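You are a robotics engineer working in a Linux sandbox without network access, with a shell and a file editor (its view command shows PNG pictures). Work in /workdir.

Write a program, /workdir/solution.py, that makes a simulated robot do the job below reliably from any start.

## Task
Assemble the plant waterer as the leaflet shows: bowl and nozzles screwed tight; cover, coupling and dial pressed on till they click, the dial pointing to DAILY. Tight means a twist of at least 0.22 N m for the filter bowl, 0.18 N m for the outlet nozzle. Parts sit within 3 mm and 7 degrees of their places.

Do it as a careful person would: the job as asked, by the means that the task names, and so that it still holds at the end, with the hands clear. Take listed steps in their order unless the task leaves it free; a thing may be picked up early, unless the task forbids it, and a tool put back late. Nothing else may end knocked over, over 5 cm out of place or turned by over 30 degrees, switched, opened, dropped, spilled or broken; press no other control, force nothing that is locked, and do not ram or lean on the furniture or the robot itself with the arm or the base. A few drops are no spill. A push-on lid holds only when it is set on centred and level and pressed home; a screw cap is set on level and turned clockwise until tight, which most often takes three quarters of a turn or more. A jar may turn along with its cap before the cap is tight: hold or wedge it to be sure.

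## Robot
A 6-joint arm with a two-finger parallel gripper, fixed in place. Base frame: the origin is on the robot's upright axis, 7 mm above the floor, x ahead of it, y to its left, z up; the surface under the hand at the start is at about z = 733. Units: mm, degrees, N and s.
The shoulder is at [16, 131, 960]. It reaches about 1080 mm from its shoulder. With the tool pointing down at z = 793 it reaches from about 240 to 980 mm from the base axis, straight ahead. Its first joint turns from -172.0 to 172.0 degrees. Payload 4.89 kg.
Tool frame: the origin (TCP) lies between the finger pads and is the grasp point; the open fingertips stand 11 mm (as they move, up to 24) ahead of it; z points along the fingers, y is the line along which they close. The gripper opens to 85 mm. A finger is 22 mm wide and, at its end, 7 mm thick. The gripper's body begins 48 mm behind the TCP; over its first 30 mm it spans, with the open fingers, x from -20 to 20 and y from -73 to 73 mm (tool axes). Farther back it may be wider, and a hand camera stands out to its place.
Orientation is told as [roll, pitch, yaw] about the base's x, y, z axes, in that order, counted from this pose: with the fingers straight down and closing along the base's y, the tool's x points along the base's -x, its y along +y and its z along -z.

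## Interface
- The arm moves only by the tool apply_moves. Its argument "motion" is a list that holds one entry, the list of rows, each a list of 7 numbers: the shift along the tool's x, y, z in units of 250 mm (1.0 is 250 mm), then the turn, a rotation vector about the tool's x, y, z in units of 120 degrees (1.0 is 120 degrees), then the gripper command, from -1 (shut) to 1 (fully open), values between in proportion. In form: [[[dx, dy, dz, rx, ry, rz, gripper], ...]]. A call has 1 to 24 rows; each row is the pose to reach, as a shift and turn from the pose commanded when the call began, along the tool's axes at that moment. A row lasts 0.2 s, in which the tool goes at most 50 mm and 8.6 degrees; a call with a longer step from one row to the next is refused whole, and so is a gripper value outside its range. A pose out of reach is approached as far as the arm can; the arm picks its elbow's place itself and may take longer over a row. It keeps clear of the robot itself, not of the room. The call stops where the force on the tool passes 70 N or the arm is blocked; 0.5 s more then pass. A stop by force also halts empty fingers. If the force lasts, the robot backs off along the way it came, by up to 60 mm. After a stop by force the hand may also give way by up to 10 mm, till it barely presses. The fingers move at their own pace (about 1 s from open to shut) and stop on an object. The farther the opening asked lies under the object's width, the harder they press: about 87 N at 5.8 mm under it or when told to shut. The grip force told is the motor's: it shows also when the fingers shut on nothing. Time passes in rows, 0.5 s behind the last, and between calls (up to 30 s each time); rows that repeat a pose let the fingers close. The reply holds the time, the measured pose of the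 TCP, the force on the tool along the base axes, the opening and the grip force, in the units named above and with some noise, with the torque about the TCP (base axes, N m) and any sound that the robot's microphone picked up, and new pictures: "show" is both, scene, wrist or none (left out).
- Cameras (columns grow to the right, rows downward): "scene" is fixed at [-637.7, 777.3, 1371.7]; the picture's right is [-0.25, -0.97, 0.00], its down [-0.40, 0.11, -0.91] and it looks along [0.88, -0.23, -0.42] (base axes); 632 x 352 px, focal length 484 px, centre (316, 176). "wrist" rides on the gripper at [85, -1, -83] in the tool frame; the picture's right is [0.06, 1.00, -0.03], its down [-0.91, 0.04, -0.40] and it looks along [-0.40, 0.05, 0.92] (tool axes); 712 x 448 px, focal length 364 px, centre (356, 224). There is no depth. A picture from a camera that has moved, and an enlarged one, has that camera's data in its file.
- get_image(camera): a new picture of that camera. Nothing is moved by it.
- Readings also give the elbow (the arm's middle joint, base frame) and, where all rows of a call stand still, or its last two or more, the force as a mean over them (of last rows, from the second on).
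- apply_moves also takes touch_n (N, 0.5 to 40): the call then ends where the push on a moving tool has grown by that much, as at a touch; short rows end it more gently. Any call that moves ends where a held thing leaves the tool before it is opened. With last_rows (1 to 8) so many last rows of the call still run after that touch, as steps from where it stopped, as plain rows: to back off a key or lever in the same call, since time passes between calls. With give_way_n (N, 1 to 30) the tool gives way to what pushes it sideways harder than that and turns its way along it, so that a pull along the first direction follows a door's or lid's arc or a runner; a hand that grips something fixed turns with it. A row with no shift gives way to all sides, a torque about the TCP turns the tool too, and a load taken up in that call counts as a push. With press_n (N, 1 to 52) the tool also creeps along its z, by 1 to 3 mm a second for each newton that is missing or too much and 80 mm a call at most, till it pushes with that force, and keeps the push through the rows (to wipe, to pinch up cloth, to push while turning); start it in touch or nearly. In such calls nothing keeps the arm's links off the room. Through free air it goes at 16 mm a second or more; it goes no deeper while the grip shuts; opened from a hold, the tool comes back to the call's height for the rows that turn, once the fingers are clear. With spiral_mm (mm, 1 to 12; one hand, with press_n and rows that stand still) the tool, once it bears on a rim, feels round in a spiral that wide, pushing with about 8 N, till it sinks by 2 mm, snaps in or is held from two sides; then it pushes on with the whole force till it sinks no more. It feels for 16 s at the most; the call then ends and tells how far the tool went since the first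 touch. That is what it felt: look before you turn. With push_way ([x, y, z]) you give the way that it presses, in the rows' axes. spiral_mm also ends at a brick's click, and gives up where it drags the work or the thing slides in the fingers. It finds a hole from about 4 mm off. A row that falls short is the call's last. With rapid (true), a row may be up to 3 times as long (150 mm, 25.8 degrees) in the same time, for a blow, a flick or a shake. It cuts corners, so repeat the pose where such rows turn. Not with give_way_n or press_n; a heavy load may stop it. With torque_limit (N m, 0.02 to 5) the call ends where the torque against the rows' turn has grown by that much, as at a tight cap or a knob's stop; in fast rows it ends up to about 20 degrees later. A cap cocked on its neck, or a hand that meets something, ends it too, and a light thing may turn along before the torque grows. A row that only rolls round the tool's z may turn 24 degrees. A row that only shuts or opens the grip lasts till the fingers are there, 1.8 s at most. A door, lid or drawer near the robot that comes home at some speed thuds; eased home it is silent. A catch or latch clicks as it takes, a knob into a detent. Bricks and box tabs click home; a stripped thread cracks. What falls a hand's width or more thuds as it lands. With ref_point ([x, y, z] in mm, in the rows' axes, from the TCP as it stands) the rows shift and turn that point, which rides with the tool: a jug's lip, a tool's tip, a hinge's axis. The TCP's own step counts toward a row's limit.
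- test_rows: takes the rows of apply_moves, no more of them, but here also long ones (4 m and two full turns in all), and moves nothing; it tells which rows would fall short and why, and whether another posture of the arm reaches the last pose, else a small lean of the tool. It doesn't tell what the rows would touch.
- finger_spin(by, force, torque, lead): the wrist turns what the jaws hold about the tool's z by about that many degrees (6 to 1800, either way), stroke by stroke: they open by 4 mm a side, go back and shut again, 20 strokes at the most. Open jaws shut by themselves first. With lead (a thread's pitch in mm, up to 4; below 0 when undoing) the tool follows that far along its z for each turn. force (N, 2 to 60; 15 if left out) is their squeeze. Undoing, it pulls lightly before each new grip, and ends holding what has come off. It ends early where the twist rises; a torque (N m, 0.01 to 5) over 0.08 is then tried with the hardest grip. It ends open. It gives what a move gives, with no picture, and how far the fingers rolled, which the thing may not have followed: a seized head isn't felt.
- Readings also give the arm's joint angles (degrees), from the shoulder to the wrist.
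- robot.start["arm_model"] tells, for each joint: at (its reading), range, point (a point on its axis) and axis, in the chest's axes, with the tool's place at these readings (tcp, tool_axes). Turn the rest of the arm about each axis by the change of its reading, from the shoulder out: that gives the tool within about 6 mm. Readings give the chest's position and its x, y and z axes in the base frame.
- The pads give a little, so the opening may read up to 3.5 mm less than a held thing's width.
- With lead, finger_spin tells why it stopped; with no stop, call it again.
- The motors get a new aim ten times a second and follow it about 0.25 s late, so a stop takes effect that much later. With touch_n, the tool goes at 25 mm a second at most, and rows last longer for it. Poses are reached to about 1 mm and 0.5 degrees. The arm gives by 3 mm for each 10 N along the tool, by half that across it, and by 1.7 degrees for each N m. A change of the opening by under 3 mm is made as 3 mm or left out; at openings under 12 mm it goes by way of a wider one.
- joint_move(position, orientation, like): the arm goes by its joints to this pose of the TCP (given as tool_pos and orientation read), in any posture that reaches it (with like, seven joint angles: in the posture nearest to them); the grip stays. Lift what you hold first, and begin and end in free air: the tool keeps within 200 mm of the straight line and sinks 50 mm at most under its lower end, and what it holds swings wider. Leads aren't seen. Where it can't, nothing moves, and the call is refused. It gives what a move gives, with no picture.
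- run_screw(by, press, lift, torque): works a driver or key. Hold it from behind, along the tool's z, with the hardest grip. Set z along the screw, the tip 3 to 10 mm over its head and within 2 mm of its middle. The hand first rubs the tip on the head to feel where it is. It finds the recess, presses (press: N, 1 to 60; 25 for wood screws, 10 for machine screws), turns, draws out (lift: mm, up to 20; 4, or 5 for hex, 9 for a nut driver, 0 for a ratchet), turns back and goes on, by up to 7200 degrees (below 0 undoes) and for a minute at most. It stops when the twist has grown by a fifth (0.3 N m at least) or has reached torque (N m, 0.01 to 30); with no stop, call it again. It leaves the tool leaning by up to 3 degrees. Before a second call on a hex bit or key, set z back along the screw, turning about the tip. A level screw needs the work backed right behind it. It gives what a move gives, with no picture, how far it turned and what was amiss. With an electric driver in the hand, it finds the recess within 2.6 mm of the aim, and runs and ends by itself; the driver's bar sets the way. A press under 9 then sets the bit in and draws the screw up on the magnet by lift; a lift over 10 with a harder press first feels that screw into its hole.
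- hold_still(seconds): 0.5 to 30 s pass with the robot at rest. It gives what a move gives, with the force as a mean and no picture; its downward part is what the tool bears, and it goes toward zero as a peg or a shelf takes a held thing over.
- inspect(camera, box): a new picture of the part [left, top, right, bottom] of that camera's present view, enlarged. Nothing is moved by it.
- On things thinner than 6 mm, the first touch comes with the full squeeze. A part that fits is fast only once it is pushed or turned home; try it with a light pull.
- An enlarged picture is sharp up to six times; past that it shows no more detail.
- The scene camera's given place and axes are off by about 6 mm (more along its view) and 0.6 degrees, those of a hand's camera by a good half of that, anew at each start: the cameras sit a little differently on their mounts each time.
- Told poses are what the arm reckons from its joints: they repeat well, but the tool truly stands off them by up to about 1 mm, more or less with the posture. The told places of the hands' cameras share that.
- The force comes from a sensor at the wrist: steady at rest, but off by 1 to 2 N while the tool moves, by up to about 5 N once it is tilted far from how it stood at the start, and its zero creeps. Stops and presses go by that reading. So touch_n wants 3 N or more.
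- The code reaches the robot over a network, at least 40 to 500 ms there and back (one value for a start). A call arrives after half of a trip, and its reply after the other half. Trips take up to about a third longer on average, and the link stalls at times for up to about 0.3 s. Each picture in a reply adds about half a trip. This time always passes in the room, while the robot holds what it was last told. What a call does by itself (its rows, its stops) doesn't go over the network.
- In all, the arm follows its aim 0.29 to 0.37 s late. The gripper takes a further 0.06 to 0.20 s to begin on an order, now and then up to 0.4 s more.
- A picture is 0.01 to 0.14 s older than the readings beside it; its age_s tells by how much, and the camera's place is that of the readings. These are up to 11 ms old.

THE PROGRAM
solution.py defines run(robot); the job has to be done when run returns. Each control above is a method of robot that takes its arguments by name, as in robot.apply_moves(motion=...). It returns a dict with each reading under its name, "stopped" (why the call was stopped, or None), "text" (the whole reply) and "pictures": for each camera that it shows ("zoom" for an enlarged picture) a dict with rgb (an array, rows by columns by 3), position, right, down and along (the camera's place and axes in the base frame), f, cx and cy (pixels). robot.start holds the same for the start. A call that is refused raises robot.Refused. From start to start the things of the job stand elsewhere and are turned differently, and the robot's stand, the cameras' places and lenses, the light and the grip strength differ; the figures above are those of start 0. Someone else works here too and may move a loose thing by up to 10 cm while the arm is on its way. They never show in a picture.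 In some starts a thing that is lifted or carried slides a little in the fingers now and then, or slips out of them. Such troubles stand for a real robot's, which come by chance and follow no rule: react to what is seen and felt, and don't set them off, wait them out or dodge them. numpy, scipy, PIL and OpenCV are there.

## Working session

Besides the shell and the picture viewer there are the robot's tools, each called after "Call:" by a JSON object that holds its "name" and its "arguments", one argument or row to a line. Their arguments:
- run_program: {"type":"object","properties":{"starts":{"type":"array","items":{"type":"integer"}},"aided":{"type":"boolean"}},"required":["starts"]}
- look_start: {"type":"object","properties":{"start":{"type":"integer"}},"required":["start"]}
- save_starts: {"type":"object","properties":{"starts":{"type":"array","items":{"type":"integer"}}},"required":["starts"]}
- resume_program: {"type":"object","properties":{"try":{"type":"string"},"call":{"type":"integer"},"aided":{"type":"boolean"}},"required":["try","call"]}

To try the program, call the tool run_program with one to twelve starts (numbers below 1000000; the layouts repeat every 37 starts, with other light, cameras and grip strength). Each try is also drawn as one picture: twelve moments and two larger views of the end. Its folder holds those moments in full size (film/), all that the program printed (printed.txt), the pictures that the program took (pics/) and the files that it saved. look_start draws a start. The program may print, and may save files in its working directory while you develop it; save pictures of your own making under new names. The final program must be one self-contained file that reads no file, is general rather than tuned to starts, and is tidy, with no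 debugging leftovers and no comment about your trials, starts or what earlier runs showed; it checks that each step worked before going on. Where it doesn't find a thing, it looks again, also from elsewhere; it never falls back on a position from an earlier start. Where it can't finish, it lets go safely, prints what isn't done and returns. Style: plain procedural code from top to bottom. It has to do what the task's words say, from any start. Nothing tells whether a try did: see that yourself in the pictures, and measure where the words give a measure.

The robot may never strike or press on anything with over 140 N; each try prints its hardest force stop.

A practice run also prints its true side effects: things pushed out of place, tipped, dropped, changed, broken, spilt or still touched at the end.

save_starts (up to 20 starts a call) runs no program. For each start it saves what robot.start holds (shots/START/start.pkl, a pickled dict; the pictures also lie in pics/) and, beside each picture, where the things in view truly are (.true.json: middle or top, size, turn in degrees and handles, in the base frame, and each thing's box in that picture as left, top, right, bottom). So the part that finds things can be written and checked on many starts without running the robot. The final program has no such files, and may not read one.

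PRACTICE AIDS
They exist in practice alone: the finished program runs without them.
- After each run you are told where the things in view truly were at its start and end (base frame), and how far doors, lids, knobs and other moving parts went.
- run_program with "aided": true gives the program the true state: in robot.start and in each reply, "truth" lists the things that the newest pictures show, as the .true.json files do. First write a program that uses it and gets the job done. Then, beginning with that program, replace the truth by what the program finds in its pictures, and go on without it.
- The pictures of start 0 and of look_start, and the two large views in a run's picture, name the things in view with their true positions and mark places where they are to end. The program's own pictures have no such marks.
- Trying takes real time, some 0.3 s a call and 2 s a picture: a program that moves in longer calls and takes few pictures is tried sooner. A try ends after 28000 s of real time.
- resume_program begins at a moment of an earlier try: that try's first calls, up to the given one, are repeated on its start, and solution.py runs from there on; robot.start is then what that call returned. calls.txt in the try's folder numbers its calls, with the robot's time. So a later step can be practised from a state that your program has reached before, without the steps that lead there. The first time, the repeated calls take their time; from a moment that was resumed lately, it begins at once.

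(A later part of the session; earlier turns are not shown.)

```bash
cd /workdir && cat src/c_space.py src/d_body.py
```

```text
# ---------------------------------------------------------------- keeping clear

def block(origin, axes, xs, ys, zs, scale=1.0, colour=None):
    """A box that spans these ranges in a frame."""
    spans = np.array([xs, ys, zs], float) * scale
    return SimpleNamespace(centre=origin + axes @ spans.mean(axis=1), axes=axes, is_round=False, colour=colour,
                           half=np.abs(spans[:, 1] - spans[:, 0]) / 2)


def post(origin, axes, x, radius, zs, scale=1.0, colour=None):
    """A cylinder along a frame's z."""
    solid = block(origin, axes, (x - radius, x + radius), (-radius, radius), zs, scale, colour)
    solid.is_round = True
    return solid


def corners(solid, grow=0.0):
    signs = np.array([[x, y, z] for x in (-1, 1) for y in (-1, 1) for z in (-1, 1)], float)
    if solid.is_round:
        signs = np.vstack([circle(UP * z, 1.0, 12)[:, :3] for z in (-1, 1)])
    return solid.centre + (signs * (solid.half + grow)) @ solid.axes.T


def distance_to(solid, points):
    local = np.abs((points - solid.centre) @ solid.axes)
    if solid.is_round:
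        local[..., :2] = np.hypot(local[..., :1], local[..., 1:2]) * [1, 0]
    beyond = local - solid.half
    return np.linalg.norm(np.maximum(beyond, 0), axis=-1) + np.minimum(beyond.max(axis=-1), 0)


def gap_between(balls, solids, enough=30.0):
    """The smallest gap between balls (x, y, z, radius) and solids, up to enough."""
    if not solids or not len(balls):
        return enough
    middle = balls[:, :3].mean(axis=0)
    spread = np.max(np.linalg.norm(balls[:, :3] - middle, axis=1) + balls[:, 3])
    bounds = (np.linalg.norm([solid.centre - middle for solid in solids], axis=1) - spread
              - np.linalg.norm([solid.half for solid in solids], axis=1))
    for index in np.argsort(bounds):
        if bounds[index] >= enough or enough < 0:
            break
        enough = min(enough, np.min(distance_to(solids[index], balls[:, :3]) - balls[:, 3]))
    return enough


def crossed(solids, starts, end, grow=0.0):
    """Which of the straight lines from starts to end pass through one of the solids, taken as boxes."""
    hit = np.zeros(len(starts), bool)
    for solid in solids:
        a = (starts - solid.centre) @ solid.axes
        way = (end - solid.centre) @ solid.axes - a + 1e-9
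        low, high = (-solid.half - grow - a) / way, (solid.half + grow - a) / way
        hit |= np.maximum(np.minimum(low, high).max(axis=1), 0) < np.minimum(np.maximum(low, high).min(axis=1), 1)
    return hit


def tip_length(width):
    """How far the fingertips stand ahead of the TCP at this opening."""
    return float(np.sqrt(57.15 ** 2 - (width / 2 - 4.9) ** 2) - 32.3)


def ball_grid(xs, ys, zs, radius=0.0):
    return np.array([[x, y, z, radius] for x in xs for y in ys for z in zs], float)


@cache
def hand_shape(width, play):
    """The fingers, as they open from width by play on each side, and the rest of the hand, as balls."""
    out, tip = width / 2 + play, tip_length(width)
    finger = np.vstack([
        ball_grid(np.linspace(-11, 11, 7), (out, out + 7), tip - np.array([0, 4, 8, 14, 22, 30, 38])),
        ball_grid(np.linspace(-11, 11, 7), (out - play,), (tip,)),
        ball_grid((-7.5, 0, 7.5), (out + 13.3,), tip - np.array([6.5, 12, 18, 26, 34, 41]))])
    links = [ball_grid((-7, 7), (out + 7, out + 16), (tip - 47,), 8)]
    for share in np.linspace(0, 1, 5):
        y, z = (1 - share) * np.array([out + 24, tip - 52]) + share * np.array([56 + out / 6, -68 - out / 2])
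        links.append(ball_grid((-12, 0, 12), (y,), (z,), 9))
    links = np.vstack(links + [ball_grid((0,), (0, 20), (-70, -88), 23), ball_grid((-47,), (10,), (-89, -115), 9)])
    lens = placed(ball_grid((-9, 9), (-9, 9), (-5, -23), 8), arm.eye + arm.eye_axes @ arm.eye_error[:3], arm.eye_axes)
    mirror = [1, -1, 1, 1]
    return (np.vstack([finger, finger * mirror]),
            np.vstack([links, links * mirror, ball_grid((0,), (0,), (-118, -145, -175, -205), 42), lens]))


def placed(balls, pos, rot):
    return np.column_stack([pos + balls[:, :3] @ rot.T, balls[:, 3]])


def arm_balls(pos, rot, joints):
    """The wrist and the forearm as balls."""
    pivot, bearing, axis = wrist_axes(pos, rot[:, 2])
    knuckle = pivot + arm.wrist * axis
    end = knuckle - arm.side * level(bearing + 90)
    elbow = arm.upper * turn(level(bearing + 90), joints[1]) @ UP
    spots = [pivot, pivot - 25 * rot[:, 2], (pivot + knuckle) / 2, knuckle + 20 * axis, (knuckle + end) / 2]
    spots += [end + share * (elbow - end) for share in np.linspace(0, 1, 7)]
    return np.column_stack([arm.root + spots, np.full(len(spots), 52.0)])


def finger_blocks(pos, rot, width):
    out, tip = width / 2, tip_length(width)
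    return [block(pos, rot, (-x, x), (side * out, side * (out + y)), (tip - back, tip - front))
            for side in (-1, 1) for x, y, back, front in ((11, 7, 38, 0), (7.5, 13.3, 45, 6), (15, 14, 50, 36),
                                                          (20, 34, 110, 43), (20, 60, 110, 68))]


def solids_of(parts):
    return [solid for part in parts for solid in part.solids]


def obstacles(but=None):
    """Everything on the table that the hand has to keep off, as solids."""
    return world.body + world.scenery + solids_of(part for part in world.loose + world.fitted if part is not but)


def room_at(pos, rot, width, solids, load=None, play=0):
    """The gap that the fingers, with their load, and the rest of the robot have at a tool pose."""
    joints = joints_for(pos, rot)
    if joints is None:
        return -1.0, -1.0
    fingers, hand = hand_shape(round(width), play)
    rest = placed(hand, pos, rot), arm_balls(pos, rot, joints)
    rest_gap = min(30.0, *(np.min(balls[:, 2] - balls[:, 3]) - world.table for balls in rest))
    for balls in rest:
        rest_gap = gap_between(balls, solids, rest_gap)
    if rest_gap < 0:
        return -1.0, -1.0
    fingers = placed(fingers if load is None else np.vstack([fingers, load]), pos, rot)
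    return gap_between(fingers, solids), rest_gap


def within_reach(pos, rot):
    """The position, drawn toward the robot as far as the arm needs."""
    for share in np.linspace(0, 0.3, 16):
        nearer = pos + share * (at_height(arm.root, pos[2]) - pos)
        if joints_for(nearer, rot) is not None:
            return nearer
    return pos


def load_balls():
    """The held part as balls in the tool frame."""
    if arm.load is None:
        return None
    return np.vstack([[[*solid.centre, solid.half.min()], *([*corner, 0] for corner in corners(solid))]
                      for solid in arm.load.solids])


def way_is_free(stops, width):
    solids, load = obstacles(), load_balls()
    ends = [(pos, room_at(pos, rot, width, solids, load)) for pos, rot in (stops[0], stops[-1])]
    for start, end in zip(stops, stops[1:]):
        for pos, rot in poses_between(start, end, 14.0):
            wanted = np.min([np.maximum(gaps, 0) - 1.5 + 0.05 * np.linalg.norm(pos - at) for at, gaps in ends], axis=0)
            if joints_for(pos, rot) is None or np.any(room_at(pos, rot, width, solids, load) < np.minimum(wanted, 9)):
                return False
    return True


def plan_way(pos, rot):
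    """The stops of the lowest free way to a pose: up, across and down."""
    start, end = (arm.pos, arm.rot), (pos, rot)
    lowest = max(arm.pos[2], pos[2])
    for by_the_middle in (False, True):
        for z in lowest + np.array([0, 20, 45, 75, 110, 160, 220]):
            high = [(within_reach(at_height(p, z), r), r) for p, r in (start, end)]
            if by_the_middle:
                middle = at_height(arm.root, z) + 560 * level(heading(arm.pos + pos - 2 * arm.root))
                high = [high[0], (middle, arm.rot), (middle, hand_down(heading(middle))), (middle, rot), high[1]]
            if way_is_free([start, *high, end], arm.width):
                return [*high, end]
    return None


def travel(pos, rot):
    stops = plan_way(pos, rot)
    if stops is None:
        raise Setback("no free way to the next pose")
    for stop in stops:
        if np.linalg.norm(stop[0] - arm.pos) > 2.5 or np.linalg.norm(turn_vector(arm.rot.T @ stop[1])) > 1.5:
            reply = move(*stop, step=25.0 if arm.load or stop[0][2] < world.table + 130 else 40.0)
            if reply["stopped"]:
                raise Setback("the arm was stopped on its way: " + reply["stopped"])


def hand_down(yaw):
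    return turn(UP, yaw) @ FINGERS_DOWN


def set_opening(width):
    arm.opening = float(np.clip(width, 0, 85))
    return send([(arm.pos, arm.rot)] * 3)


# ---------------------------------------------------------------- looking

def viewpoint(point, ray, distance, yaw=None):
    """The tool pose from which the camera sees a point along a ray, clear of the fingers."""
    rot = hand_down(heading(point - arm.root) if yaw is None else yaw)
    rot = swing(rot @ unit([-0.33, 0, 1]), ray) @ rot
    return point - distance * unit(ray) - rot @ arm.eye, rot


def slanted(yaw, slant):
    """The direction that leaves straight down by slant degrees toward a heading."""
    return np.sin(np.radians(slant)) * level(yaw) - np.cos(np.radians(slant)) * UP


def take_view(point=None, span=None):
    """A picture of the wrist camera: all of it, or enlarged so that its height spans so many mm round a point."""
    if point is None:
        return make_view(arm.robot.get_image(camera="wrist")["pictures"]["wrist"])
    local = arm.eye_axes.T @ (arm.rot.T @ (point - arm.pos) - arm.eye) - arm.eye_error[:3]
    size = span * arm.focal * np.linalg.norm(local) / local[2] ** 2
    half = np.clip(size / arm.frame[1], 1 / 6, 0.95) * arm.frame / 2
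    middle = np.clip(arm.frame / 2 + arm.focal * local[:2] / local[2], half, arm.frame - half)
    box = [int(round(x)) for x in (*(middle - half), *(middle + half))]
    return make_view(arm.robot.inspect(camera="wrist", box=box)["pictures"]["zoom"])


# ---------------------------------------------------------------- the waterer's body and the camera's mount

def rectangle(xs, ys, z, count):
    points = [(xs[0], ys[0], z), (xs[1], ys[0], z), (xs[1], ys[1], z), (xs[0], ys[1], z)]
    return np.vstack([line(points[k], points[k - 1], count) for k in range(4)])


@cache
def body_edges(rough):
    """The holes and stud tops of the body; for a rough fit also its outline, battery box and colour marks."""
    rounds = [(x, 52.2, 5.5) for x in OUTLETS] + [(x, 70, 7.5) for x in BATTERY_HOLES]
    rounds += [(DIAL_X, 40, 9.05), (DIAL_X, 50.2, 3), (FILTER_X, 61.2, 7.5), (INLET_X, 65.2, 6)]
    edges = [circle(np.array([x, 0, z]), radius, 24) for x, z, radius in rounds]
    if rough:
        edges += [rectangle((-27.5, 27.5), (-15, 15), 70, 8), rectangle(BODY_X, (-35, 35), 37, 24)]
        edges += [rectangle((x - 14.5, x + 14.5), (-30, -21), 38, 4) for x in OUTLETS]
    return np.vstack(edges)


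def pad_edges(width):
    """The edges of the light strips on the finger pads that face the camera."""
    near, far = tip_length(width) - 8, tip_length(width) - 37.7
    edges = []
    for side in (-1, 1):
        inner, outer = side * (width / 2 + 1.57), side * (width / 2 + 6.68)
        edges += [line((11, y, near), (11, y, far), 40) for y in (inner, outer)]
        edges += [line((11, inner, far), (11, outer, far), 30)]
    return np.vstack(edges)


def moved_edges(edges, origin, axes, scale=1.0):
    return np.hstack([origin + scale * edges[:, :3] @ axes.T, edges[:, 3:] @ axes.T])


def body_outline(numbers, view, rough=False):
    """numbers: the body's origin, heading and scale, then the error of the camera's mount."""
    if hasattr(view, "pads"):
        edges, distance = view.pads, 115
    else:
        edges = moved_edges(body_edges(rough), numbers[:3], turn(UP, numbers[3]), numbers[4])
        distance = (numbers[2] + 55 - view.told_eye[2]) / view.told_axes[2, 2]
    pixels, normals = edge_pixels(view, edges, numbers[5:])
    return pixels, normals, np.ones(len(pixels), bool), view.focal / distance


def rough_body_outline(numbers, view):
    return body_outline(numbers, view, rough=True)


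def green_bar(view):
    """The middle, heading and length of the longest green bar in a view."""
    image = cv2.GaussianBlur(view.image, (0, 0), 1) + 8
    rows, columns = np.indices(image.shape[:2])
    spots = on_level(view, np.stack([columns, rows], axis=-1), ROUGH_TABLE_Z + 38)
    away = np.linalg.norm(spots[..., :2] - arm.pos[:2], axis=-1)
    red, green, blue = np.moveaxis(np.log(image / np.median(image[away < max(250, away.min() + 50)], axis=0)), 2, 0)
    mask = (green - (red + blue) / 2 > 0.08) & (green - red > 0.1) & (green > -1.1) & (away < 650)
    count, labels, stats, _ = cv2.connectedComponentsWithStats(mask.astype(np.uint8))
    best = (None, 0.0, 0.0)
    for label in np.flatnonzero(stats[1:, 4] > 300) + 1:
        middle, (a, b), angle = cv2.minAreaRect(spots[labels == label][:, :2].astype(np.float32))
        if max(a, b) > max(best[2], 1.8 * min(a, b)) and 45 < min(a, b) < 125:
            best = (at_height(middle, ROUGH_TABLE_Z + 38), angle + 90 * (a < b), max(a, b))
    return best


def look_from_above(point, ray):
    """A view from as high as the arm gets, for use while the table's things are not known."""
    for distance in (430, 400, 370, 340):
        pos, rot = viewpoint(point, ray, distance)
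        if joints_for(pos, rot) is not None:
            break
    move(within_reach(pos, rot), rot)
    return take_view()


def find_body():
    """The body's origin, heading and scale, roughly, and the view that shows it."""
    under = at_height(arm.pos, ROUGH_TABLE_Z + 38)
    hints = sorted((green_bar(make_view(p)) for p in arm.robot.start["pictures"].values()), key=lambda bar: -bar[2])
    places = [bar[0] for bar in hints if bar[2]] + [under] + [turn(UP, a) @ under for a in (-25, 25, -50, 50)]
    for place in places:
        for _ in range(3):
            view = look_from_above(place, slanted(heading(place), 12))
            place, yaw, length = green_bar(view)
            if place is None:
                break
            if not 380 < length < 520:
                continue
            fits = []
            for way in (yaw, yaw + 180):
                scale = length / (BODY_X[1] - BODY_X[0])
                origin = place - scale * (np.mean(BODY_X) * level(way) + 37 * UP)
                fits.append(fit_edges(rough_body_outline, [*origin, way, scale, *[0] * 6],
                                      [8, 8, 10, 2, 0.03, *[0.003] * 6], [view], (8, 6, 4, 2)))
            numbers, share = max(fits, key=lambda fit: fit[1])
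            if share > 0.65:
                return numbers, view
    raise Setback("the waterer's body is not to be seen")


def measure_body():
    """Measures the body and the error of the camera's mount together, from all round."""
    numbers, first = find_body()
    doubt = np.array([8, 8, 10, 2, 0.03, 3, 3, 5, 0.3, 0.3, 0.3])
    along, middle = numbers[3], numbers[:3] + 40 * UP + 65 * level(numbers[3])
    facing = min((along + 90, along - 90), key=lambda yaw: abs(wrapped(yaw - heading(middle))))
    wide = [first, look_from_above(middle, slanted(facing + 50, 25))]
    numbers, _ = fit_edges(rough_body_outline, numbers, doubt * ([1] * 5 + [0.01] * 6), wide, (6, 4, 2))
    pads = []
    for opening in (14, 41):
        set_opening(opening)
        pads.append(take_view(arm.pos + 5 * arm.rot[:, 2], 45 + opening / 2))
        pads[-1].pads = moved_edges(pad_edges(arm.width), arm.pos, arm.rot)
    set_opening(85)
    close, upright = [], []
    for x, yaw, lean in ((15, 0, 15), (15, 0, 0), (15, 0, -25), (15, 55, 0), (15, 120, 0), (15, 75, -25),
                         (15, -55, 0), (15, -120, 0), (15, -75, -25), (-95, -70, 0), (-95, 70, 0),
                         (188, 40, 0), (188, -40, 0)):
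        point = numbers[:3] + numbers[4] * (x * level(numbers[3]) + 52 * UP)
        pos, rot = viewpoint(point, slanted(facing + yaw, 18.3 - lean), 215, facing + yaw)
        if joints_for(pos, rot) is None:
            continue
        move(pos, rot)
        close.append(take_view(point, 115))
        upright += close[-1:] * (lean == 0)
        numbers, _ = fit_edges(rough_body_outline, numbers, doubt, wide + close, (6, 3, 1.5))
    numbers, _ = fit_edges(body_outline, numbers, doubt, close + pads, (1.2, 0.8, 0.5))
    numbers, share = fit_edges(body_outline, numbers, doubt * ([1] * 5 + [0.001] * 6), upright, (0.6, 0.5))
    if share < 0.6:
        raise Setback("the waterer's body could not be measured")
    arm.eye_error = numbers[5:]
    hand_shape.cache_clear()
    place_body(numbers[:3], numbers[3], numbers[4])


def place_body(origin, yaw, scale):
    axes = turn(UP, yaw)
    world.origin, world.axes, world.scale, world.table = origin, axes, scale, origin[2]
    world.body = [
        block(origin, axes, (-170, 310), (-50, 50), (0, 12), scale, "wood"),
        block(origin, axes, BODY_X, (-35, 35), (12, 38), scale, "green"),
        block(origin, axes, (-31, 31), (-19, 19), (38, 56), scale),
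        block(origin, axes, (-27.5, 27.5), (-15.5, 15.5), (56, 70), scale),
        post(origin, axes, INLET_X, 12, (38, 43), scale), post(origin, axes, INLET_X, 7.5, (43, 65), scale),
        post(origin, axes, FILTER_X, 15.5, (38, 50), scale), post(origin, axes, FILTER_X, 9, (50, 61), scale),
        post(origin, axes, DIAL_X, 9, (38, 40), scale), post(origin, axes, DIAL_X, 4, (40, 50), scale),
        *(post(origin, axes, x, 8.5, (38, 52), scale) for x in OUTLETS)]


def on_body(x, y, z):
    return world.origin + world.scale * world.axes @ [x, y, z]
```

```bash
cd /workdir && cat src/e_parts.py src/f_find.py
```

```text
# ---------------------------------------------------------------- the parts

def round_kind(outline, grip, free, bores=(0, 0)):
    """A kind of round part, in a frame at its foot with z along its axis.

    outline: radius, height and the colour up to there, from foot to top. grip: the heights between which
    the pads hold it. free: the height that the fingers stay above when it is fitted. bores: the radii of
    the openings in its foot and top.
    """
    height = outline[-1][1]
    return SimpleNamespace(outline=np.array([point[:2] for point in outline], float), boxes=[], grip=grip, free=free,
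                           colours=[point[2] for point in outline[1:]], height=height, through=min(bores),
                           radius=max(point[0] for point in outline),
                           holes=[(0, 0, z, radius) for radius, z in zip(bores, (0, height)) if radius])


def square_kind(boxes, colour, free=0, holes=()):
    """A kind of part that is made of boxes, each given by its ranges. holes: x, y, z and radius."""
    height = max(zs[1] for _, _, zs in boxes)
    return SimpleNamespace(outline=np.zeros((0, 2)), boxes=boxes, grip=(0, height), free=free, colours=[colour],
                           height=height, radius=boxes[0][1][1], holes=holes)


DRIPPER_COLOURS = ("blue", "red", "yellow", "white")
KINDS = {
    "rack": square_kind([((-80, 80), (-55, 55), (0, 6)), ((-80, 80), (-55, 0), (6, 17.5)),
                         ((-80, 5), (15, 55), (6, 26)), ((40, 54), (5, 55), (6, 18.5)),
                         ((40, 54), (16, 44), (18.5, 24.5))], "wood",
                        holes=[(x, -30, 17.5, 5) for x in (-60, -20, 20, 60)] + [(x, 35, 26, 8) for x in (-60, -15)]),
    "seal": round_kind([(21, 0), (21, 5, "black")], (0, 5), 0.8, (16.5, 16.5)),
    "screen": round_kind([(12.5, 0), *((12.5, z, "slate") for z in (5, 22.5, 27.5, 45, 50))], (0, 50), 20, (9.5, 9.5)),
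    "bowl": round_kind([(21, 0), (21, 62, "blue"), (16, 68, "blue")], (0, 62), 36, (17, 0)),
    "battery": round_kind([(7, 0), (7, 33, "blue"), (7, 49, "yellow"), (2.7, 49, None), (2.7, 50.5, None)], (0, 49), 38),
    "cover": square_kind([((-30.5, 30.5), (-18.5, 18.5), (0, 37))], "white", 12),
    "nozzle": round_kind([(12.7, 0), (12.7, 22, "black"), (10, 25, "black"), (2.4, 25, None), (2.4, 31.5, "black"),
                          (3.2, 31.5, None), (2, 38, "black")], (0, 22), 4, (9, 0)),
    "dial": round_kind([(14.7, 0), (14.7, 15, "orange"), (13.7, 16.5, "orange")], (0, 15), 3, (4.5, 0)),
    "coupling": round_kind([(14.7, 0), (14.7, 28, "orange"), (11, 32, "orange"), (12.5, 36, "grey"),
                            (11.5, 50, "grey")], (0, 28), 5, (8, 8)),
    **{colour + " dripper": round_kind([(4.4, 0), (4.4, 12, colour), (7.5, 12, None), (7.5, 21, colour)], (12, 21), 13)
       for colour in DRIPPER_COLOURS}}
SQUASHED_SEAL = 10
RACK_PLACES = {"seal": [(47, 30, 18)], "battery": [(-60, 35, 6), (-15, 35, 6)]}


def make_part(name, pos, axes):
    """A part at a pose, with the solids that it fills."""
    kind = KINDS[name]
    solids = [block(pos, axes, *box, world.scale, kind.colours[0]) for box in kind.boxes]
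    solids += [post(pos, axes, 0, (r0 + r1) / 2, (z0, z1), world.scale, colour)
               for (r0, z0), (r1, z1), colour in zip(kind.outline, kind.outline[1:], kind.colours) if z1 > z0]
    return SimpleNamespace(name=name, kind=kind, pos=pos, axes=axes, solids=solids,
                           centre=pos + axes[:, 2] * kind.height * world.scale / 2)


def nudged(part, numbers, frame=np.eye(3)):
    """A part's pose after a shift and a turn about its centre, both along the axes of a frame."""
    spin = turn_by(frame @ numbers[3:])
    return part.centre + frame @ numbers[:3] + spin @ (part.pos - part.centre), spin @ part.axes


@cache
def sharp_edges(name):
    kind = KINDS[name]
    rims = [(0, 0, z, radius) for radius, z in kind.outline] + list(kind.holes)
    edges = [circle(np.array(rim[:3]), rim[3], int(10 + 1.6 * rim[3])) for rim in rims]
    for xs, ys, zs in kind.boxes:
        edges += [rectangle(xs, ys, z, 14) for z in zs]
        edges += [line((x, y, zs[0]), (x, y, zs[1]), int(zs[1] - zs[0]) // 4) for x in xs for y in ys]
    return np.vstack(edges)


def part_edges(name, eye):
    """The edges and flanks of a kind of part, and which are in sight from a place in its frame."""
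    kind, edges, bearing = KINDS[name], [sharp_edges(name)], heading(eye)
    if kind.boxes:
        return edges[0], ~crossed([block(0, np.eye(3), *box) for box in kind.boxes], edges[0][:, :3], eye, -0.1)
    for (r0, z0), (r1, z1) in zip(kind.outline, kind.outline[1:]):
        if z1 > z0:
            at_eye = r0 + (r1 - r0) * (eye[2] - z0) / (z1 - z0)
            spread = np.degrees(np.arccos(np.clip(at_eye / max(np.hypot(*eye[:2]), 1e-6), -1, 1)))
            for out in (level(bearing + spread), level(bearing - spread)):
                edges.append(line(r0 * out + z0 * UP, r1 * out + z1 * UP, int(2 + (z1 - z0) / 2)))
    edges = np.vstack(edges)
    ray = edges[:, None, :3] + unit(eye - edges[:, None, :3]) * np.geomspace(0.7, 60, 14)[:, None]
    radius, z = np.hypot(ray[..., 0], ray[..., 1]), ray[..., 2]
    inside = (radius > kind.through) & (radius < np.interp(z, kind.outline[:, 1], kind.outline[:, 0]) - 0.05)
    return edges, ~np.any(inside & (z > 0.05) & (z < kind.height - 0.05), axis=1)


def fit_part(part, views, doubt, reaches, others, frame=np.eye(3)):
    """The part, moved so that its outline lies on the edges in the views, and the share of it that does."""
    near = [solid for solid in others if distance_to(solid, part.centre) < 90]

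    def outline(numbers, view):
        pos, axes = nudged(part, numbers, frame)
        eye = camera(view)[0]
        edges, seen = part_edges(part.name, axes.T @ (eye - pos) / world.scale)
        edges = moved_edges(edges, pos, axes, world.scale)
        seen &= ~crossed(near, edges[:, :3], eye, -0.5) & ~crossed(view.fingers, edges[:, :3], eye, 0.7)
        return *edge_pixels(view, edges), seen, view.focal / max((part.centre - eye) @ view.told_axes[:, 2], 50)

    numbers, share = fit_edges(outline, np.zeros(6), doubt, views, reaches)
    return make_part(part.name, *nudged(part, numbers, frame)), share


# ---------------------------------------------------------------- finding the parts

def silhouette(view, solid, grow=0.0):
    return cv2.convexHull(project(view, corners(solid, grow)).astype(np.float32))[:, 0]


def paint(canvas, outline, value):
    cv2.fillConvexPoly(canvas, np.round(8 * np.clip(outline, -3e4, 3e4)).astype(np.int32), value, shift=3)


def covered(view, solids, grow=0.0):
    """Which pixels show one of these solids."""
    canvas = np.zeros(view.image.shape[:2], np.uint8)
    for solid in solids:
        if (solid.centre - view.told_eye) @ view.told_axes[:, 2] > 0:
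            paint(canvas, silhouette(view, solid, grow), 1)
    return canvas > 0


def against_table(view):
    """The logarithm of each pixel's colour over that of the bare table near it."""
    tones = np.log(cv2.GaussianBlur(view.image, (0, 0), 0.7) + 10)
    rows, columns = np.indices(tones.shape[:2])
    spots = (on_level(view, np.stack([columns, rows], axis=-1), world.table) - world.origin) @ world.axes
    bare = np.all((spots[..., :2] > TABLE[0]) & (spots[..., :2] < TABLE[1] - (0, 260)), axis=-1)
    bare &= ~covered(view, view.fingers + world.body, 5)
    if bare.mean() > 0.15:
        world.table_tone = np.median(tones[bare], axis=0)
    tones = tones - world.table_tone
    bare = (np.ptp(tones, axis=2) < 0.16) & (np.abs(tones[..., 1] + 0.05) < 0.35) & ~covered(view, view.fingers, 1)
    weight = bare.astype(np.float32)
    return tones - cv2.blur(tones * weight[..., None], (91, 91)) / (cv2.blur(weight, (91, 91))[..., None] + 0.02)


def ramp(x, low, high):
    return np.clip((x - low) / (high - low), 0, 1).astype(np.float32)


def colour_maps(view):
    """For each colour, how well each pixel has it, from 0 to 1."""
    if not hasattr(view, "maps"):
        tones = against_table(view)
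        red, green, blue = np.moveaxis(tones, 2, 0)
        tint = red - (green + blue) / 2 + 0.866j * (green - blue)
        strength, hue, light = np.abs(tint), np.angle(tint, deg=True), tones.max(axis=2)
        view.maps = {name: ramp(np.abs(wrapped(hue - middle)), spread + 12, spread) * ramp(strength, weak, strong)
                     for name, middle, spread, weak, strong in (
                         ("blue", -147, 22, 0.2, 0.55), ("slate", -140, 25, 0.04, 0.13), ("red", 3, 19, 0.35, 0.9),
                         ("orange", 29, 14, 0.4, 1.1), ("yellow", 54, 10, 0.3, 0.7), ("wood", 36, 18, 0.15, 0.35))}
        view.maps["black"] = ramp(light, -0.45, -0.9) * ramp(strength, 0.45, 0.25)
        view.maps["white"] = ramp(light, 0.05, 0.45) * ramp(strength, 0.35, 0.2)
        view.maps["grey"] = ramp(strength, 0.4, 0.2) * ramp(np.abs(light) + 2 * strength, 0, 0.3) - view.maps["black"]
    return view.maps


def in_sight(view, part, others):
    eye = camera(view)[0]
    size = max(part.kind.radius, part.kind.height / 2)
    depth = (part.centre - eye) @ view.told_axes[:, 2]
    return (depth > 80 and in_picture(view, project(view, part.centre), 0.7 * size * view.focal / depth)
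            and not crossed(view.fingers, part.centre[None], eye, 60 * size / depth)[0]
            and not crossed(others, part.centre[None] + 4 * UP, eye, -1)[0])


def likeness(view, part, others, shifts):
    """How well a part's colours fill its outline in a view, and not its surroundings, for each shift of it."""
    eye = camera(view)[0]
    depth = (part.centre - eye) @ view.told_axes[:, 2]
    shapes = [(silhouette(view, solid), solid.colour)
              for solid in sorted(part.solids, key=lambda solid: -distance_to(solid, eye))
              if not crossed(others, solid.centre[None] + 4 * UP, eye, -1)[0]]
    for *spot, radius in part.kind.holes:
        middle = part.pos + world.scale * part.axes @ spot
        if (eye - middle) @ part.axes[:, 2] * (1 if spot[2] else -1) > 0:
            rim = circle(middle, radius * world.scale, 12, part.axes)[:, :3]
            shapes.append((project(view, rim), "gap" if part.name == "seal" else "black"))
    if part.name == "dial" and (eye - part.centre) @ part.axes[:, 2] > 0:
        arrow = circle(2 * part.centre - part.pos, 4.5, 12, part.axes)[:, :3]
        shapes.append((project(view, arrow), "white"))
    if not shapes:
        return np.zeros(len(shifts))
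    band = int(np.clip(4 * view.focal / depth, 3, 8))
    points = np.vstack([outline for outline, _ in shapes])
    corner = np.floor(points.min(axis=0)) - band - 2
    canvas = np.zeros((points.max(axis=0) - corner + band + 4).astype(int)[::-1], np.uint8)
    names = ["gap"] + [colour for _, colour in shapes]
    for outline, colour in shapes:
        paint(canvas, outline - corner, names.index(colour))
    around = cv2.distanceTransform((canvas == 0).astype(np.uint8), cv2.DIST_L2, 3)
    around = (around > 0) & (around < band + 0.5)
    moves = project(view, part.centre + shifts) - project(view, part.centre)
    pad = int(np.abs(moves).max()) + 1
    size = np.array(canvas.shape[::-1]) + 2 * pad
    areas = {colour: canvas == names.index(colour) for colour in set(names) - {"gap", None}}
    total, match = sum(area.sum() for area in areas.values()) + 1, np.zeros((2 * pad + 1, 2 * pad + 1), np.float32)
    for colour, area in areas.items():
        pattern = (area - around * area.sum() / around.sum()) / total
        patch = cv2.getRectSubPix(colour_maps(view)[colour], size, corner - pad + (size - 1) / 2)
        match += cv2.matchTemplate(patch, pattern.astype(np.float32), cv2.TM_CCORR)
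    return sample(match, (moves + pad)[None])[0]


def grain_map(view):
    """The direction of the edges at each pixel, as a vector at twice their angle that is short where they are weak."""
    if not hasattr(view, "grain"):
        tones = cv2.GaussianBlur(np.log(view.image + 25), (0, 0), 0.7)
        dy, dx = np.gradient(tones, axis=(0, 1))
        xx, yy, xy = (cv2.GaussianBlur(np.sum(product, axis=2), (0, 0), 0.6) for product in (dx * dx, dy * dy, dx * dy))
        view.grain = np.dstack([xx - yy, 2 * xy]) / (xx + yy + cv2.blur(xx + yy, (9, 9)) + 0.002)[..., None]
    return view.grain


def sharpness(view, part, others, shifts):
    """How well a part's edges lie on edges in a view, for each shift of it."""
    eye = camera(view)[0]
    edges, seen = part_edges(part.name, part.axes.T @ (eye - part.pos) / world.scale)
    edges = moved_edges(edges[seen], part.pos, part.axes, world.scale)
    edges = edges[~crossed(others, edges[:, :3], eye, -0.5)]
    if not len(edges):
        return np.zeros(len(shifts))
    pixels, normals = edge_pixels(view, edges)
    nx, ny = normals.T
    moves = project(view, part.centre + shifts) - project(view, part.centre)
    grain = sample(grain_map(view), moves[:, None] + pixels)
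    return np.sum(grain * np.column_stack([nx * nx - ny * ny, 2 * nx * ny]), axis=(1, 2)) / (len(edges) + 5)


def best_shift(part, views, others, reach):
    """The part, shifted by up to reach to where it matches the views best, and that match.

    Over a long reach the colours alone count, over a short one the edges too.
    """
    steps = np.linspace(-reach, reach, 15)
    shifts = ball_grid(steps, steps, (0,))[:, :3]
    views = [view for view in views if in_sight(view, part, others)]
    match = sum((likeness(view, part, others, shifts) for view in views), np.zeros(len(shifts)))
    if reach < 10:
        match = match / 2 + sum(sharpness(view, part, others, shifts) for view in views)
    return make_part(part.name, part.pos + shifts[match.argmax()], part.axes), match.max() / (len(views) + 0.15)


def best_of(tries, count):
    return sorted(tries, key=lambda one: -one[1])[:count]


def resting(name, spot, axes):
    """A part with its centre over a spot and its lowest point at the spot's height."""
    part = make_part(name, np.zeros(3), axes)
    lowest = min(corners(solid)[:, 2].min() for solid in part.solids)
    return make_part(name, spot - at_height(part.centre, lowest), axes)


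def ways_to_rest(name):
    on_side, over = turn((0, 1, 0), 90), turn((0, 1, 0), 180)
    if name == "rack":
        return [turn(UP, yaw) for yaw in range(0, 360, 10)]
    if name == "cover":
        return [turn(UP, yaw) @ axes for yaw in range(0, 180, 15) for axes in (np.eye(3), on_side)]
    if name == "seal":
        return [np.eye(3)]
    return [np.eye(3)] + [over] * (name not in ("nozzle", "screen")) + [turn(UP, yaw) @ on_side for yaw in range(0, 360, 20)]


def table_grid(step):
    xs, ys = np.meshgrid(*(np.arange(low, high, step) for low, high in (TABLE + [(10, 0), (-20, -40)]).T))
    return world.origin + np.stack([xs, ys, 0 * xs], axis=-1) @ world.axes.T


def top_under(points, solids, grow=0.0):
    """The height of the highest of these solids under each point, or the table's."""
    top = np.full(points.shape[:-1], world.table)
    for solid in solids:
        over = distance_to(solid, points * (1, 1, 0) + solid.centre * UP) < grow
        top[over] = np.maximum(top[over], corners(solid)[:, 2].max())
    return top


def likely_spots(name, views, grid):
    """The spots of a grid over which the views agree best on a patch of a part's colour and size, best first."""
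    kind = KINDS[name]
    points = grid + UP * min(kind.height / 2 + 6, 22, kind.height)
    size = max(kind.radius, kind.radius / 2 + kind.height / 4) * world.scale
    total, seen = np.zeros(grid.shape[:2], np.float32), np.full(grid.shape[:2], 0.5, np.float32)
    for view in views:
        colours = sum(colour_maps(view)[colour] for colour in set(kind.colours) - {None, "grey"})
        width = 2 * size * view.focal / (view.told_eye[2] - world.table)
        patches = cv2.blur(colours, (int(width) | 1,) * 2) - 1.3 * cv2.blur(colours, (int(2.2 * width) | 1,) * 2)
        pixels = project(view, points)
        free = in_picture(view, pixels) * sample(1 - covered(view, view.fingers, 1).astype(np.float32), pixels)
        total += free * sample(np.maximum(patches, 0), pixels)
        seen += free
    total = cv2.blur(total / seen, (3, 3))
    for _ in range(25):
        spot = grid[np.unravel_index(total.argmax(), total.shape)]
        total[np.linalg.norm((grid - spot)[..., :2], axis=-1) < size + 8] = 0
        yield spot


def match_near(name, spot, views, ground, parts):
    """The pose near a spot in which a kind of part matches the views best, and that match."""
    near = [solid for solid in ground + solids_of(parts) if distance_to(solid, spot) < 70]
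    levels = {world.table}
    if name != "rack":
        levels |= {float(top_under(spot[None], [solid], 12)[0]) for solid in ground if solid.colour}
    tries = [best_shift(resting(name, at_height(spot, z), axes), views, near, 14 + KINDS[name].radius / 3)
             for z in sorted(levels) for axes in ways_to_rest(name)]
    tries = [best_shift(part, views, near, 6) for part, match in best_of(tries, 18) if match > 0.05]
    if not tries:
        return None, 0.0
    tries = [best_shift(make_part(name, *nudged(part, np.array([0, 0, 0, 0, 0, yaw]))), views, near, 3)
             for part, _ in best_of(tries, 2) for yaw in (-10, -5, 0, 5, 10)]
    return best_of([(part, match * (not overlaps(part, parts))) for part, match in tries], 1)[0]


def overlaps(part, others):
    return any(min(distance_to(solid, a.centre) for solid in b.solids) < 0.6 * min(a.kind.radius, 13)
               for other in others if {part.name, other.name} != {"seal", "screen"}
               for a, b in ((part, other), (other, part)))


def recognise(names, views):
    """The rack and as many of the named parts as the views show. Large things are looked for first."""
    grid, ground, racks, parts = table_grid(4), world.body, [], []
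    for name in sorted({"rack", *names}, key=lambda name: (-KINDS[name].radius * KINDS[name].height ** 0.8, name)):
        wanted, found = max(1, names.count(name)), []
        spots = [rack.pos + world.scale * rack.axes @ spot for rack in racks for spot in RACK_PLACES.get(name, ())]
        for spot in chain(spots, likely_spots(name, views, grid)):
            part, match = match_near(name, spot, views, ground, parts + world.fitted)
            if part: part.match=match #DEV
            if match > 0.36 and not overlaps(part, [other for other, better in found if better > match]):
                found = [one for one in found if not overlaps(part, one[:1])] + [(part, match)]
            if sum(match > 0.56 for _, match in found) >= wanted:
                break
        found = [part for part, _ in best_of(found, wanted)]
        if name == "rack":
            racks = [fit_part(rack, views, (4, 4, 0.1, 0.1, 0.1, 3), (6, 4, 2), ground)[0] for rack in found]
            ground = ground + solids_of(racks)
            grid[..., 2] = top_under(grid, [solid for solid in ground if solid.colour])
        else:
            parts += found
    return racks + parts


def find_scenery(views):
    """Blocks for the walls and for what stands before the back one, from the first mark that no part explains."""
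    grid = table_grid(5)
    known, rough = world.body + solids_of(world.loose + world.fitted), np.full(grid.shape[:2], 9.0)
    for view in views:
        contrast = cv2.morphologyEx(cv2.GaussianBlur(np.log(view.image + 10), (0, 0), 1.2), cv2.MORPH_GRADIENT,
                                    np.ones((9, 9))).max(axis=2)
        contrast[covered(view, view.fingers, 3) | covered(view, known, 8)] = 9
        pixels = project(view, grid)
        rough = np.where(in_picture(view, pixels), np.minimum(rough, sample(contrast, pixels)), rough)
    xs, ys = np.moveaxis((grid - world.origin) @ world.axes, 2, 0)[:2]
    marks = (rough > 0.24) & (ys > 150) & (top_under(grid, known, 26) == world.table)
    marks &= (rough < 8) | (top_under(grid, known, 70) == world.table)
    _, labels, stats, _ = cv2.connectedComponentsWithStats(marks.astype(np.uint8))
    fronts = np.where(marks & (stats[labels, 4] > 30), ys, TABLE[1, 1] - 40).min(axis=0)
    fronts = grey_opening(fronts, 9) // 10 * 10
    cuts = [0, *np.flatnonzero(np.diff(fronts)) + 1, len(fronts)]
    boxes = [((xs[0, a] - 5, xs[0, b - 1] + 5), (fronts[a] + back, TABLE[1, 1]), (0, height))
             for a, b in zip(cuts, cuts[1:]) for back, height in ((0, 150), (65, 310))]
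    boxes += [((TABLE[1, 0] - 35, 900), (-900, 900), (0, 400)), ((-900, 900), (TABLE[1, 1] - 20, 900), (0, 1500))]
    return [block(world.origin, world.axes, *box) for box in boxes]


def survey():
    """Looks the whole table over, each time from other places, and finds the parts that are not fitted yet."""
    facing, views = heading(world.axes[:, 1]), []
    offset = 45 * level(137 * world.surveys) * (world.surveys > 0)
    world.surveys += 1
    move(within_reach(at_height(arm.pos, max(arm.pos[2], world.table + 200)), arm.rot))
    set_opening(85)
    columns = (-390, -170, 60, 290, 500)
    for x, y in [(x, -130) for x in columns[::-1]] + [(x, 190) for x in columns]:
        point = world.origin + world.axes @ (x, y, 0) + offset
        rays = [slanted(facing, 18)] + [slanted(heading(point - arm.root), slant) for slant in (25, 32, 40)]
        poses = [pose for pose in (viewpoint(point, ray, 410, facing) for ray in rays) if joints_for(*pose) is not None]
        if poses:
            travel(*poses[0])
            views.append(take_view())
    world.loose = recognise([step.name for step in world.steps], views)
    world.scenery = find_scenery(views)
```

```bash
cd /workdir && cat src/g_examine.py src/h_grasp.py src/i_handle.py
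```

```text
# ---------------------------------------------------------------- a close look at one part

def two_viewpoints(part):
    """Two free tool poses from which the camera sees a part from near by, along well separated rays."""
    solids, outward, options = obstacles(), heading(part.centre - arm.root), []
    near = [solid for solid in obstacles(but=part) if 0 < distance_to(solid, part.centre) < 150]
    skin = np.vstack([corners(solid, -1) for solid in part.solids])
    for slant, yaw in product((19, 27, 36, 46, 56), range(0, 360, 30)):
        ray = slanted(outward + yaw, slant)
        hidden = np.mean(crossed(near, skin, part.centre - 200 * ray, -1))
        for distance, roll in product((200, 260), (yaw, 0, 90, -90)):
            pose = viewpoint(part.centre, ray, distance, outward + roll)
            if min(room_at(*pose, arm.width, solids)) > 18 and pose[0][2] > world.table + 70:
                lean = angle_between(pose[1][:, 2], -UP)
                options.append((lean + slant + 60 * hidden + distance / 4 + abs(wrapped(roll)) / 20, ray, pose))
                break
    pairs = [(a[0] + b[0], a[2], b[2]) for a, b in combinations(options, 2) if angle_between(a[1], b[1]) > 37]
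    if not pairs:
        raise Setback(f"the {part.name} can't be seen from near by")
    return sorted(min(pairs, key=lambda pair: pair[0])[1:], key=lambda pose: -np.trace(pose[1].T @ arm.rot))


def close_view(part):
    return take_view(part.centre, 35 + np.hypot(2 * part.kind.radius, part.kind.height) + 20 * len(part.kind.boxes))


def with_arrow(dial, views):
    """The dial with its x along its white arrow."""
    spots = np.vstack([circle(UP * dial.kind.height, radius, 120)[:, :3] for radius in range(7, 12)])
    tip = np.zeros(3)
    for view in views:
        colours = np.log(sample(view.image, project(view, dial.pos + world.scale * spots @ dial.axes.T)[None])[0] + 10)
        paleness = colours[:, 2] - colours[:, 0]
        tip += ramp(paleness - np.median(paleness), 0.3, 0.6) @ spots
    return make_part("dial", dial.pos, dial.axes @ turn(UP, heading(tip)))


def measured(part, views):
    """A part's exact pose. One that stands or lies all but level is taken to be level."""
    others = obstacles(but=part)
    part, share = fit_part(part, views, (3, 3, 2, 8, 8, 8), (3, 2, 1.2, 0.7), others)
    upward = max((*part.axes.T, *-part.axes.T), key=lambda axis: axis[2])
    if not part.kind.boxes and abs(part.axes[2, 2]) < 0.7:
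        upward = unit(UP - part.axes[2, 2] * part.axes[:, 2])
    tilt = turn_vector(swing(upward, UP))
    if np.linalg.norm(tilt) < 2.5:
        part = make_part(part.name, *nudged(part, np.array([0, 0, 0, *tilt])))
        part, share = fit_part(part, views, (3, 3, 2, 0.01, 0.01, 8), (0.8, 0.5), others)
    return with_arrow(part, views) if part.name == "dial" else part, share


def replace_loose(old, new=None):
    world.loose = [part for part in world.loose if part is not old] + [new] * (new is not None)
    return new


def examine(part):
    """Measures a loose part from near by and checks that its neighbours are where they were."""
    wide, close = [], []
    for pose in two_viewpoints(part):
        travel(*pose)
        wide.append(take_view())
        close.append(close_view(part))
    others = [other for other in world.loose if other is not part]
    for other in others:
        around = [solid for solid in obstacles(but=other) if distance_to(solid, other.centre) < 90]
        if np.linalg.norm(other.centre - part.centre) < 150 and all(in_sight(view, other, around) for view in wide):
            m=best_shift(other, wide, around, 4)[1] #DEV
            if m<.45: log('  neighbour',other.name,round(m,2)) #DEV
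            if best_shift(other, wide, around, 4)[1] < 0.2:
                raise Setback(f"the {other.name} is not where it was")
    ground = world.body + solids_of(other for other in others if other.name == "rack")
    found, match = match_near(part.name, part.centre, wide, ground,
                              [other for other in others + world.fitted if other.name != "rack"])
    if match < 0.33:
        raise Setback(f"the {part.name} is not where it was")
    exact, share = measured(replace_loose(part, found), close)
    log('examine',part.name,f'm{match:.2f} sh{share:.2f}',exact.centre-part.centre,'z',round(min(corners(s)[:,2].min() for s in exact.solids)-world.table,1),'tilt',round(angle_between(exact.axes[:,2],UP))) #DEV
    if share < 0.35:
        raise Setback(f"the {part.name} could not be measured")
    return replace_loose(found, exact)


# ---------------------------------------------------------------- choosing a grasp

@cache
def grasps_of(name):
    """Ways to hold a kind of part, with the fingers closing along its y: tool poses in its frame.

    lean is the angle between the hand and the part's top, hold the length along which the pads touch it.
    """
    kind, grasps = KINDS[name], []
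    low, high = np.array(kind.grip) * world.scale
    spine = np.linspace(low, high, 120)[:, None] * UP
    across = [(0, SQUASHED_SEAL if name == "seal" else kind.radius)] + [(90, xs[1]) for xs, _, _ in kind.boxes]
    for (yaw, half), lean, flip in product(across, (*range(0, 61, 10), 45, 75, 90, 105, 120, 135, 150, 165, 180), (0, 180)):
        width = 2 * half * world.scale
        rot = turn(UP, yaw) @ turn((0, 1, 0), lean) @ FINGERS_DOWN @ turn(UP, flip)
        if lean % 180:
            tips = [z * UP + depth * rot[:, 2] for z in np.linspace(low - 2, high + 2, 5 + int(high - low) // 7)
                    for depth in (1, 3, 5, 8, 13)]
        else:
            tips = np.linspace(low, high, 13 + int(high - low) // 2)[:, None] * UP
        for tip in tips:
            x, _, z = ((spine - tip) @ rot).T
            touching = (np.abs(x) < 11) & (z < 0) & (z > -33)
            hold = min(np.mean(touching) * (high - low), 3.5 * np.max(-z * touching), 24)
            ends = tip[2] + np.array([11, -11]) * rot[2, 0]
            deepest = np.min((np.array([0, kind.height * world.scale]) - tip[2]) * rot[2, 2])
            if hold > min(5, 0.55 * (high - low)) and deepest > -52:
                grasps.append(SimpleNamespace(pos=tip - tip_length(width) * rot[:, 2], rot=rot, width=width,
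                                              lean=lean, hold=hold, lowest=ends.min(), highest=ends.max()))
    return grasps


def tool_pose(pos, axes, grasp):
    return pos + axes @ grasp.pos, axes @ grasp.rot


def way_out(rot):
    """The steepest direction along which the pads slide off a part."""
    return unit(UP - rot[2, 1] * rot[:, 1])


def tightness(pose, width, solids, play):
    """The cost of how near a tool pose comes to things; infinite where it touches or is out of reach."""
    pos, rot = pose
    over_table = np.min(hand_shape(round(width), play)[0][:, :3] @ rot[2]) + pos[2] - world.table
    if over_table < 1 or rot[2, 2] > -0.35 or abs(rot[2, 1]) > 0.6 or joints_for(pos + 45 * way_out(rot), rot) is None:
        return np.inf
    fingers, rest = room_at(pos, rot, width, solids, play=play)
    if fingers < 0.7 or rest < 4:
        return np.inf
    return 10 / min(fingers, 1.5 * over_table, 4) + 60 / min(rest, 15) - 6.5


def turned_places(name, pos, axes):
    """The poses that a part can as well have as this one."""
    step = 180 if KINDS[name].boxes else 15
    return [(pos, axes @ turn(UP, yaw)) for yaw in sorted(range(-180, 180, step), key=abs)]


def best_grasp(part, grasps, places, limit=40.0):
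    """The grasp that holds a part best with the most room, both where it is and at one of the places.

    Gives the grasp and that place, or None.
    """
    solids = obstacles(but=part)
    steps = (0, 180) if part.kind.boxes else heading(part.axes[2]) + np.arange(0, 360, 10)
    give = round((part.kind.radius - SQUASHED_SEAL) * world.scale) if part.name == "seal" else 0
    options = []
    for grasp, yaw in product(grasps, steps):
        spin = turn(UP, yaw)
        rot = part.axes @ spin @ grasp.rot
        if rot[2, 2] < -0.35:
            cost = 45 / grasp.hold + 3 * abs(rot[2, 1]) + 4 * (1 + rot[2, 2]) + 0.2 * rot[:, 0] @ unit(part.pos)
            options.append((cost, grasp, spin))
    best, at_places = None, {}
    for cost, grasp, spin in sorted(options, key=lambda option: option[0]):
        if cost > limit:
            break
        turned = SimpleNamespace(pos=spin @ grasp.pos, rot=spin @ grasp.rot, width=grasp.width)
        pose = tool_pose(part.pos, part.axes, turned)
        narrow = tightness(pose, grasp.width, solids, give + 2)
        if cost + narrow > limit:
            continue
        here, turned.play = min((narrow + 2, give + 2), (tightness(pose, grasp.width, solids, give + 4), give + 4))
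        alike = len(places) > 2
        key = (id(grasp), alike or id(spin))
        if key not in at_places:
            at_places[key] = (np.inf, 0)
            for index, place in enumerate(places):
                there = tightness(tool_pose(*place, grasp if alike else turned), grasp.width, solids, 4)
                at_places[key] = min(at_places[key], (there, index))
                if there < 0.01:
                    break
        there, index = at_places[key]
        if cost + here + there < limit:
            limit = cost + here + there - 0.01
            best = turned, (places[index][0], places[index][1] @ (spin.T if alike else np.eye(3)))
            turned.info=f'lean{grasp.lean} hold{grasp.hold:.0f} low{grasp.lowest:.1f} play{turned.play} c{cost:.1f}+{here:.1f}+{there:.1f} roll{np.degrees(pose[1][2,1]):.0f}' #DEV
    return best


# ---------------------------------------------------------------- taking and setting down

def settle(pos, rot, point, way=UP):
    """Brings a point that rides with the tool to where it is at a tool pose, but for its place along a direction.

    The joints stick on small corrections, so each one is made by stepping away and back.
    """
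    aside = 2.5 * (way + level(heading(pos - arm.root) + 90))
    for count in range(6):
        off = pos + rot @ point - arm.pos - arm.rot @ point
        off -= way * (way @ off)
        if np.linalg.norm(off) < 0.25 + 0.04 * count:
            break
        send([(arm.pos + off + share * aside, arm.rot) for share in (1, 1, 0.5, 0, 0)])
    world.settled=(count,float(round(np.linalg.norm(off),1))) #DEV


def feel_by(shift, force=4.0, step=1.2):
    """Moves slowly and tells whether something was touched on the way."""
    return bool(move(arm.pos + shift, step=step, touch_n=force)["stopped"])


def held_pose():
    return arm.pos + arm.rot @ arm.load.pos, arm.rot @ arm.load.axes


def pose_for(place):
    """The tool pose at which the held part is at a place."""
    rot = place[1] @ arm.load.axes.T
    return place[0] - rot @ arm.load.pos, rot


def pick(part, grasp):
    pos, rot = tool_pose(part.pos, part.axes, grasp)
    out = way_out(rot)
    set_opening(grasp.width + 2 * grasp.play)
    travel(pos + 45 * out, rot)
    seen, share = fit_part(part, [close_view(part)], (3, 3, 0.01, 0.01, 0.01, 3), (3, 2, 1, 0.6), obstacles(but=part))
    log('pick',grasp.info,'pre',seen.centre-part.centre,f'sh{share:.2f}') #DEV
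    if share < 0.25 or np.linalg.norm(seen.centre - part.centre) > 2.5:
        raise Setback(f"the {part.name} is not where it was")
    settle(pos, rot, UP * tip_length(grasp.width), out)
    touched = feel_by(out * (out @ (pos - arm.pos)), step=2.5)
    if touched and (arm.pos - pos) @ out > 2:
        log('touched',arm.pos-pos) #DEV
        move(pos + 45 * out, step=10)
        raise Setback(f"the fingers met something on their way to the {part.name}")
    if touched:
        move(arm.pos + out)
    err=arm.rot.T@(arm.pos-pos) #DEV
    inside = arm.rot.T @ (part.pos - arm.pos)
    set_opening(grasp.width - 6)
    log('  grip',f'w{arm.width-grasp.width:.1f} f{arm.grip:.0f}','err',err,'F',arm.force,'touched'*touched,world.settled) #DEV
    arm.load = make_part(part.name, inside * (1, 0, 1), grasp.rot.T)
    arm.load_width = grasp.width
    replace_loose(part)
    move(arm.pos + 45 * out, step=8)


def check_load():
    """Looks how the held part sits in the fingers."""
    part = make_part(arm.load.name, *held_pose())
    seen, share = fit_part(part, [close_view(part)], (3, 0.5, 3, 0.5, 8, 3), (3, 2, 1, 0.6, 0.4), obstacles(), arm.rot)
    log('  load',arm.rot.T@(seen.centre-part.centre),(arm.rot.T@turn_vector(seen.axes@part.axes.T)),f'sh{share:.2f} w{arm.width-arm.load_width:.1f} f{arm.grip:.0f}') #DEV


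def let_go(play=4):
    set_opening(max(arm.load_width + 2 * play, arm.width + 3.5))
    arm.load = None
    move(arm.pos + 45 * way_out(arm.rot), step=8)


def set_down(place):
    """Sets the held part on the table and gives it back as a loose one."""
    pos, rot = pose_for(place)
    travel(pos + 20 * UP, rot)
    check_load()
    touched = feel_by(-15 * UP, step=3) or feel_by(-9 * UP, 3.5, 0.8)
    log('  down',touched,arm.pos-pos) #DEV
    part = make_part(arm.load.name, *held_pose())
    let_go()
    return replace_loose(None, part)


def free_spot(part):
    """The nearest spot before the body that has plenty of room around it."""
    solids = obstacles(but=part)
    spots = np.array([world.origin + world.axes @ (x, y, 5) for x in range(-250, 420, 30) for y in range(-250, -130, 25)])
    room = np.min([distance_to(solid, spots) for solid in solids], axis=0)
    cramped = np.maximum(600 - np.linalg.norm((spots - arm.root)[:, :2], axis=1), 0)
    cost = 0.1 * np.linalg.norm(spots - part.centre, axis=1) - np.minimum(room, 110) + 0.3 * cramped
    return at_height(spots[cost.argmin()], world.table)
```

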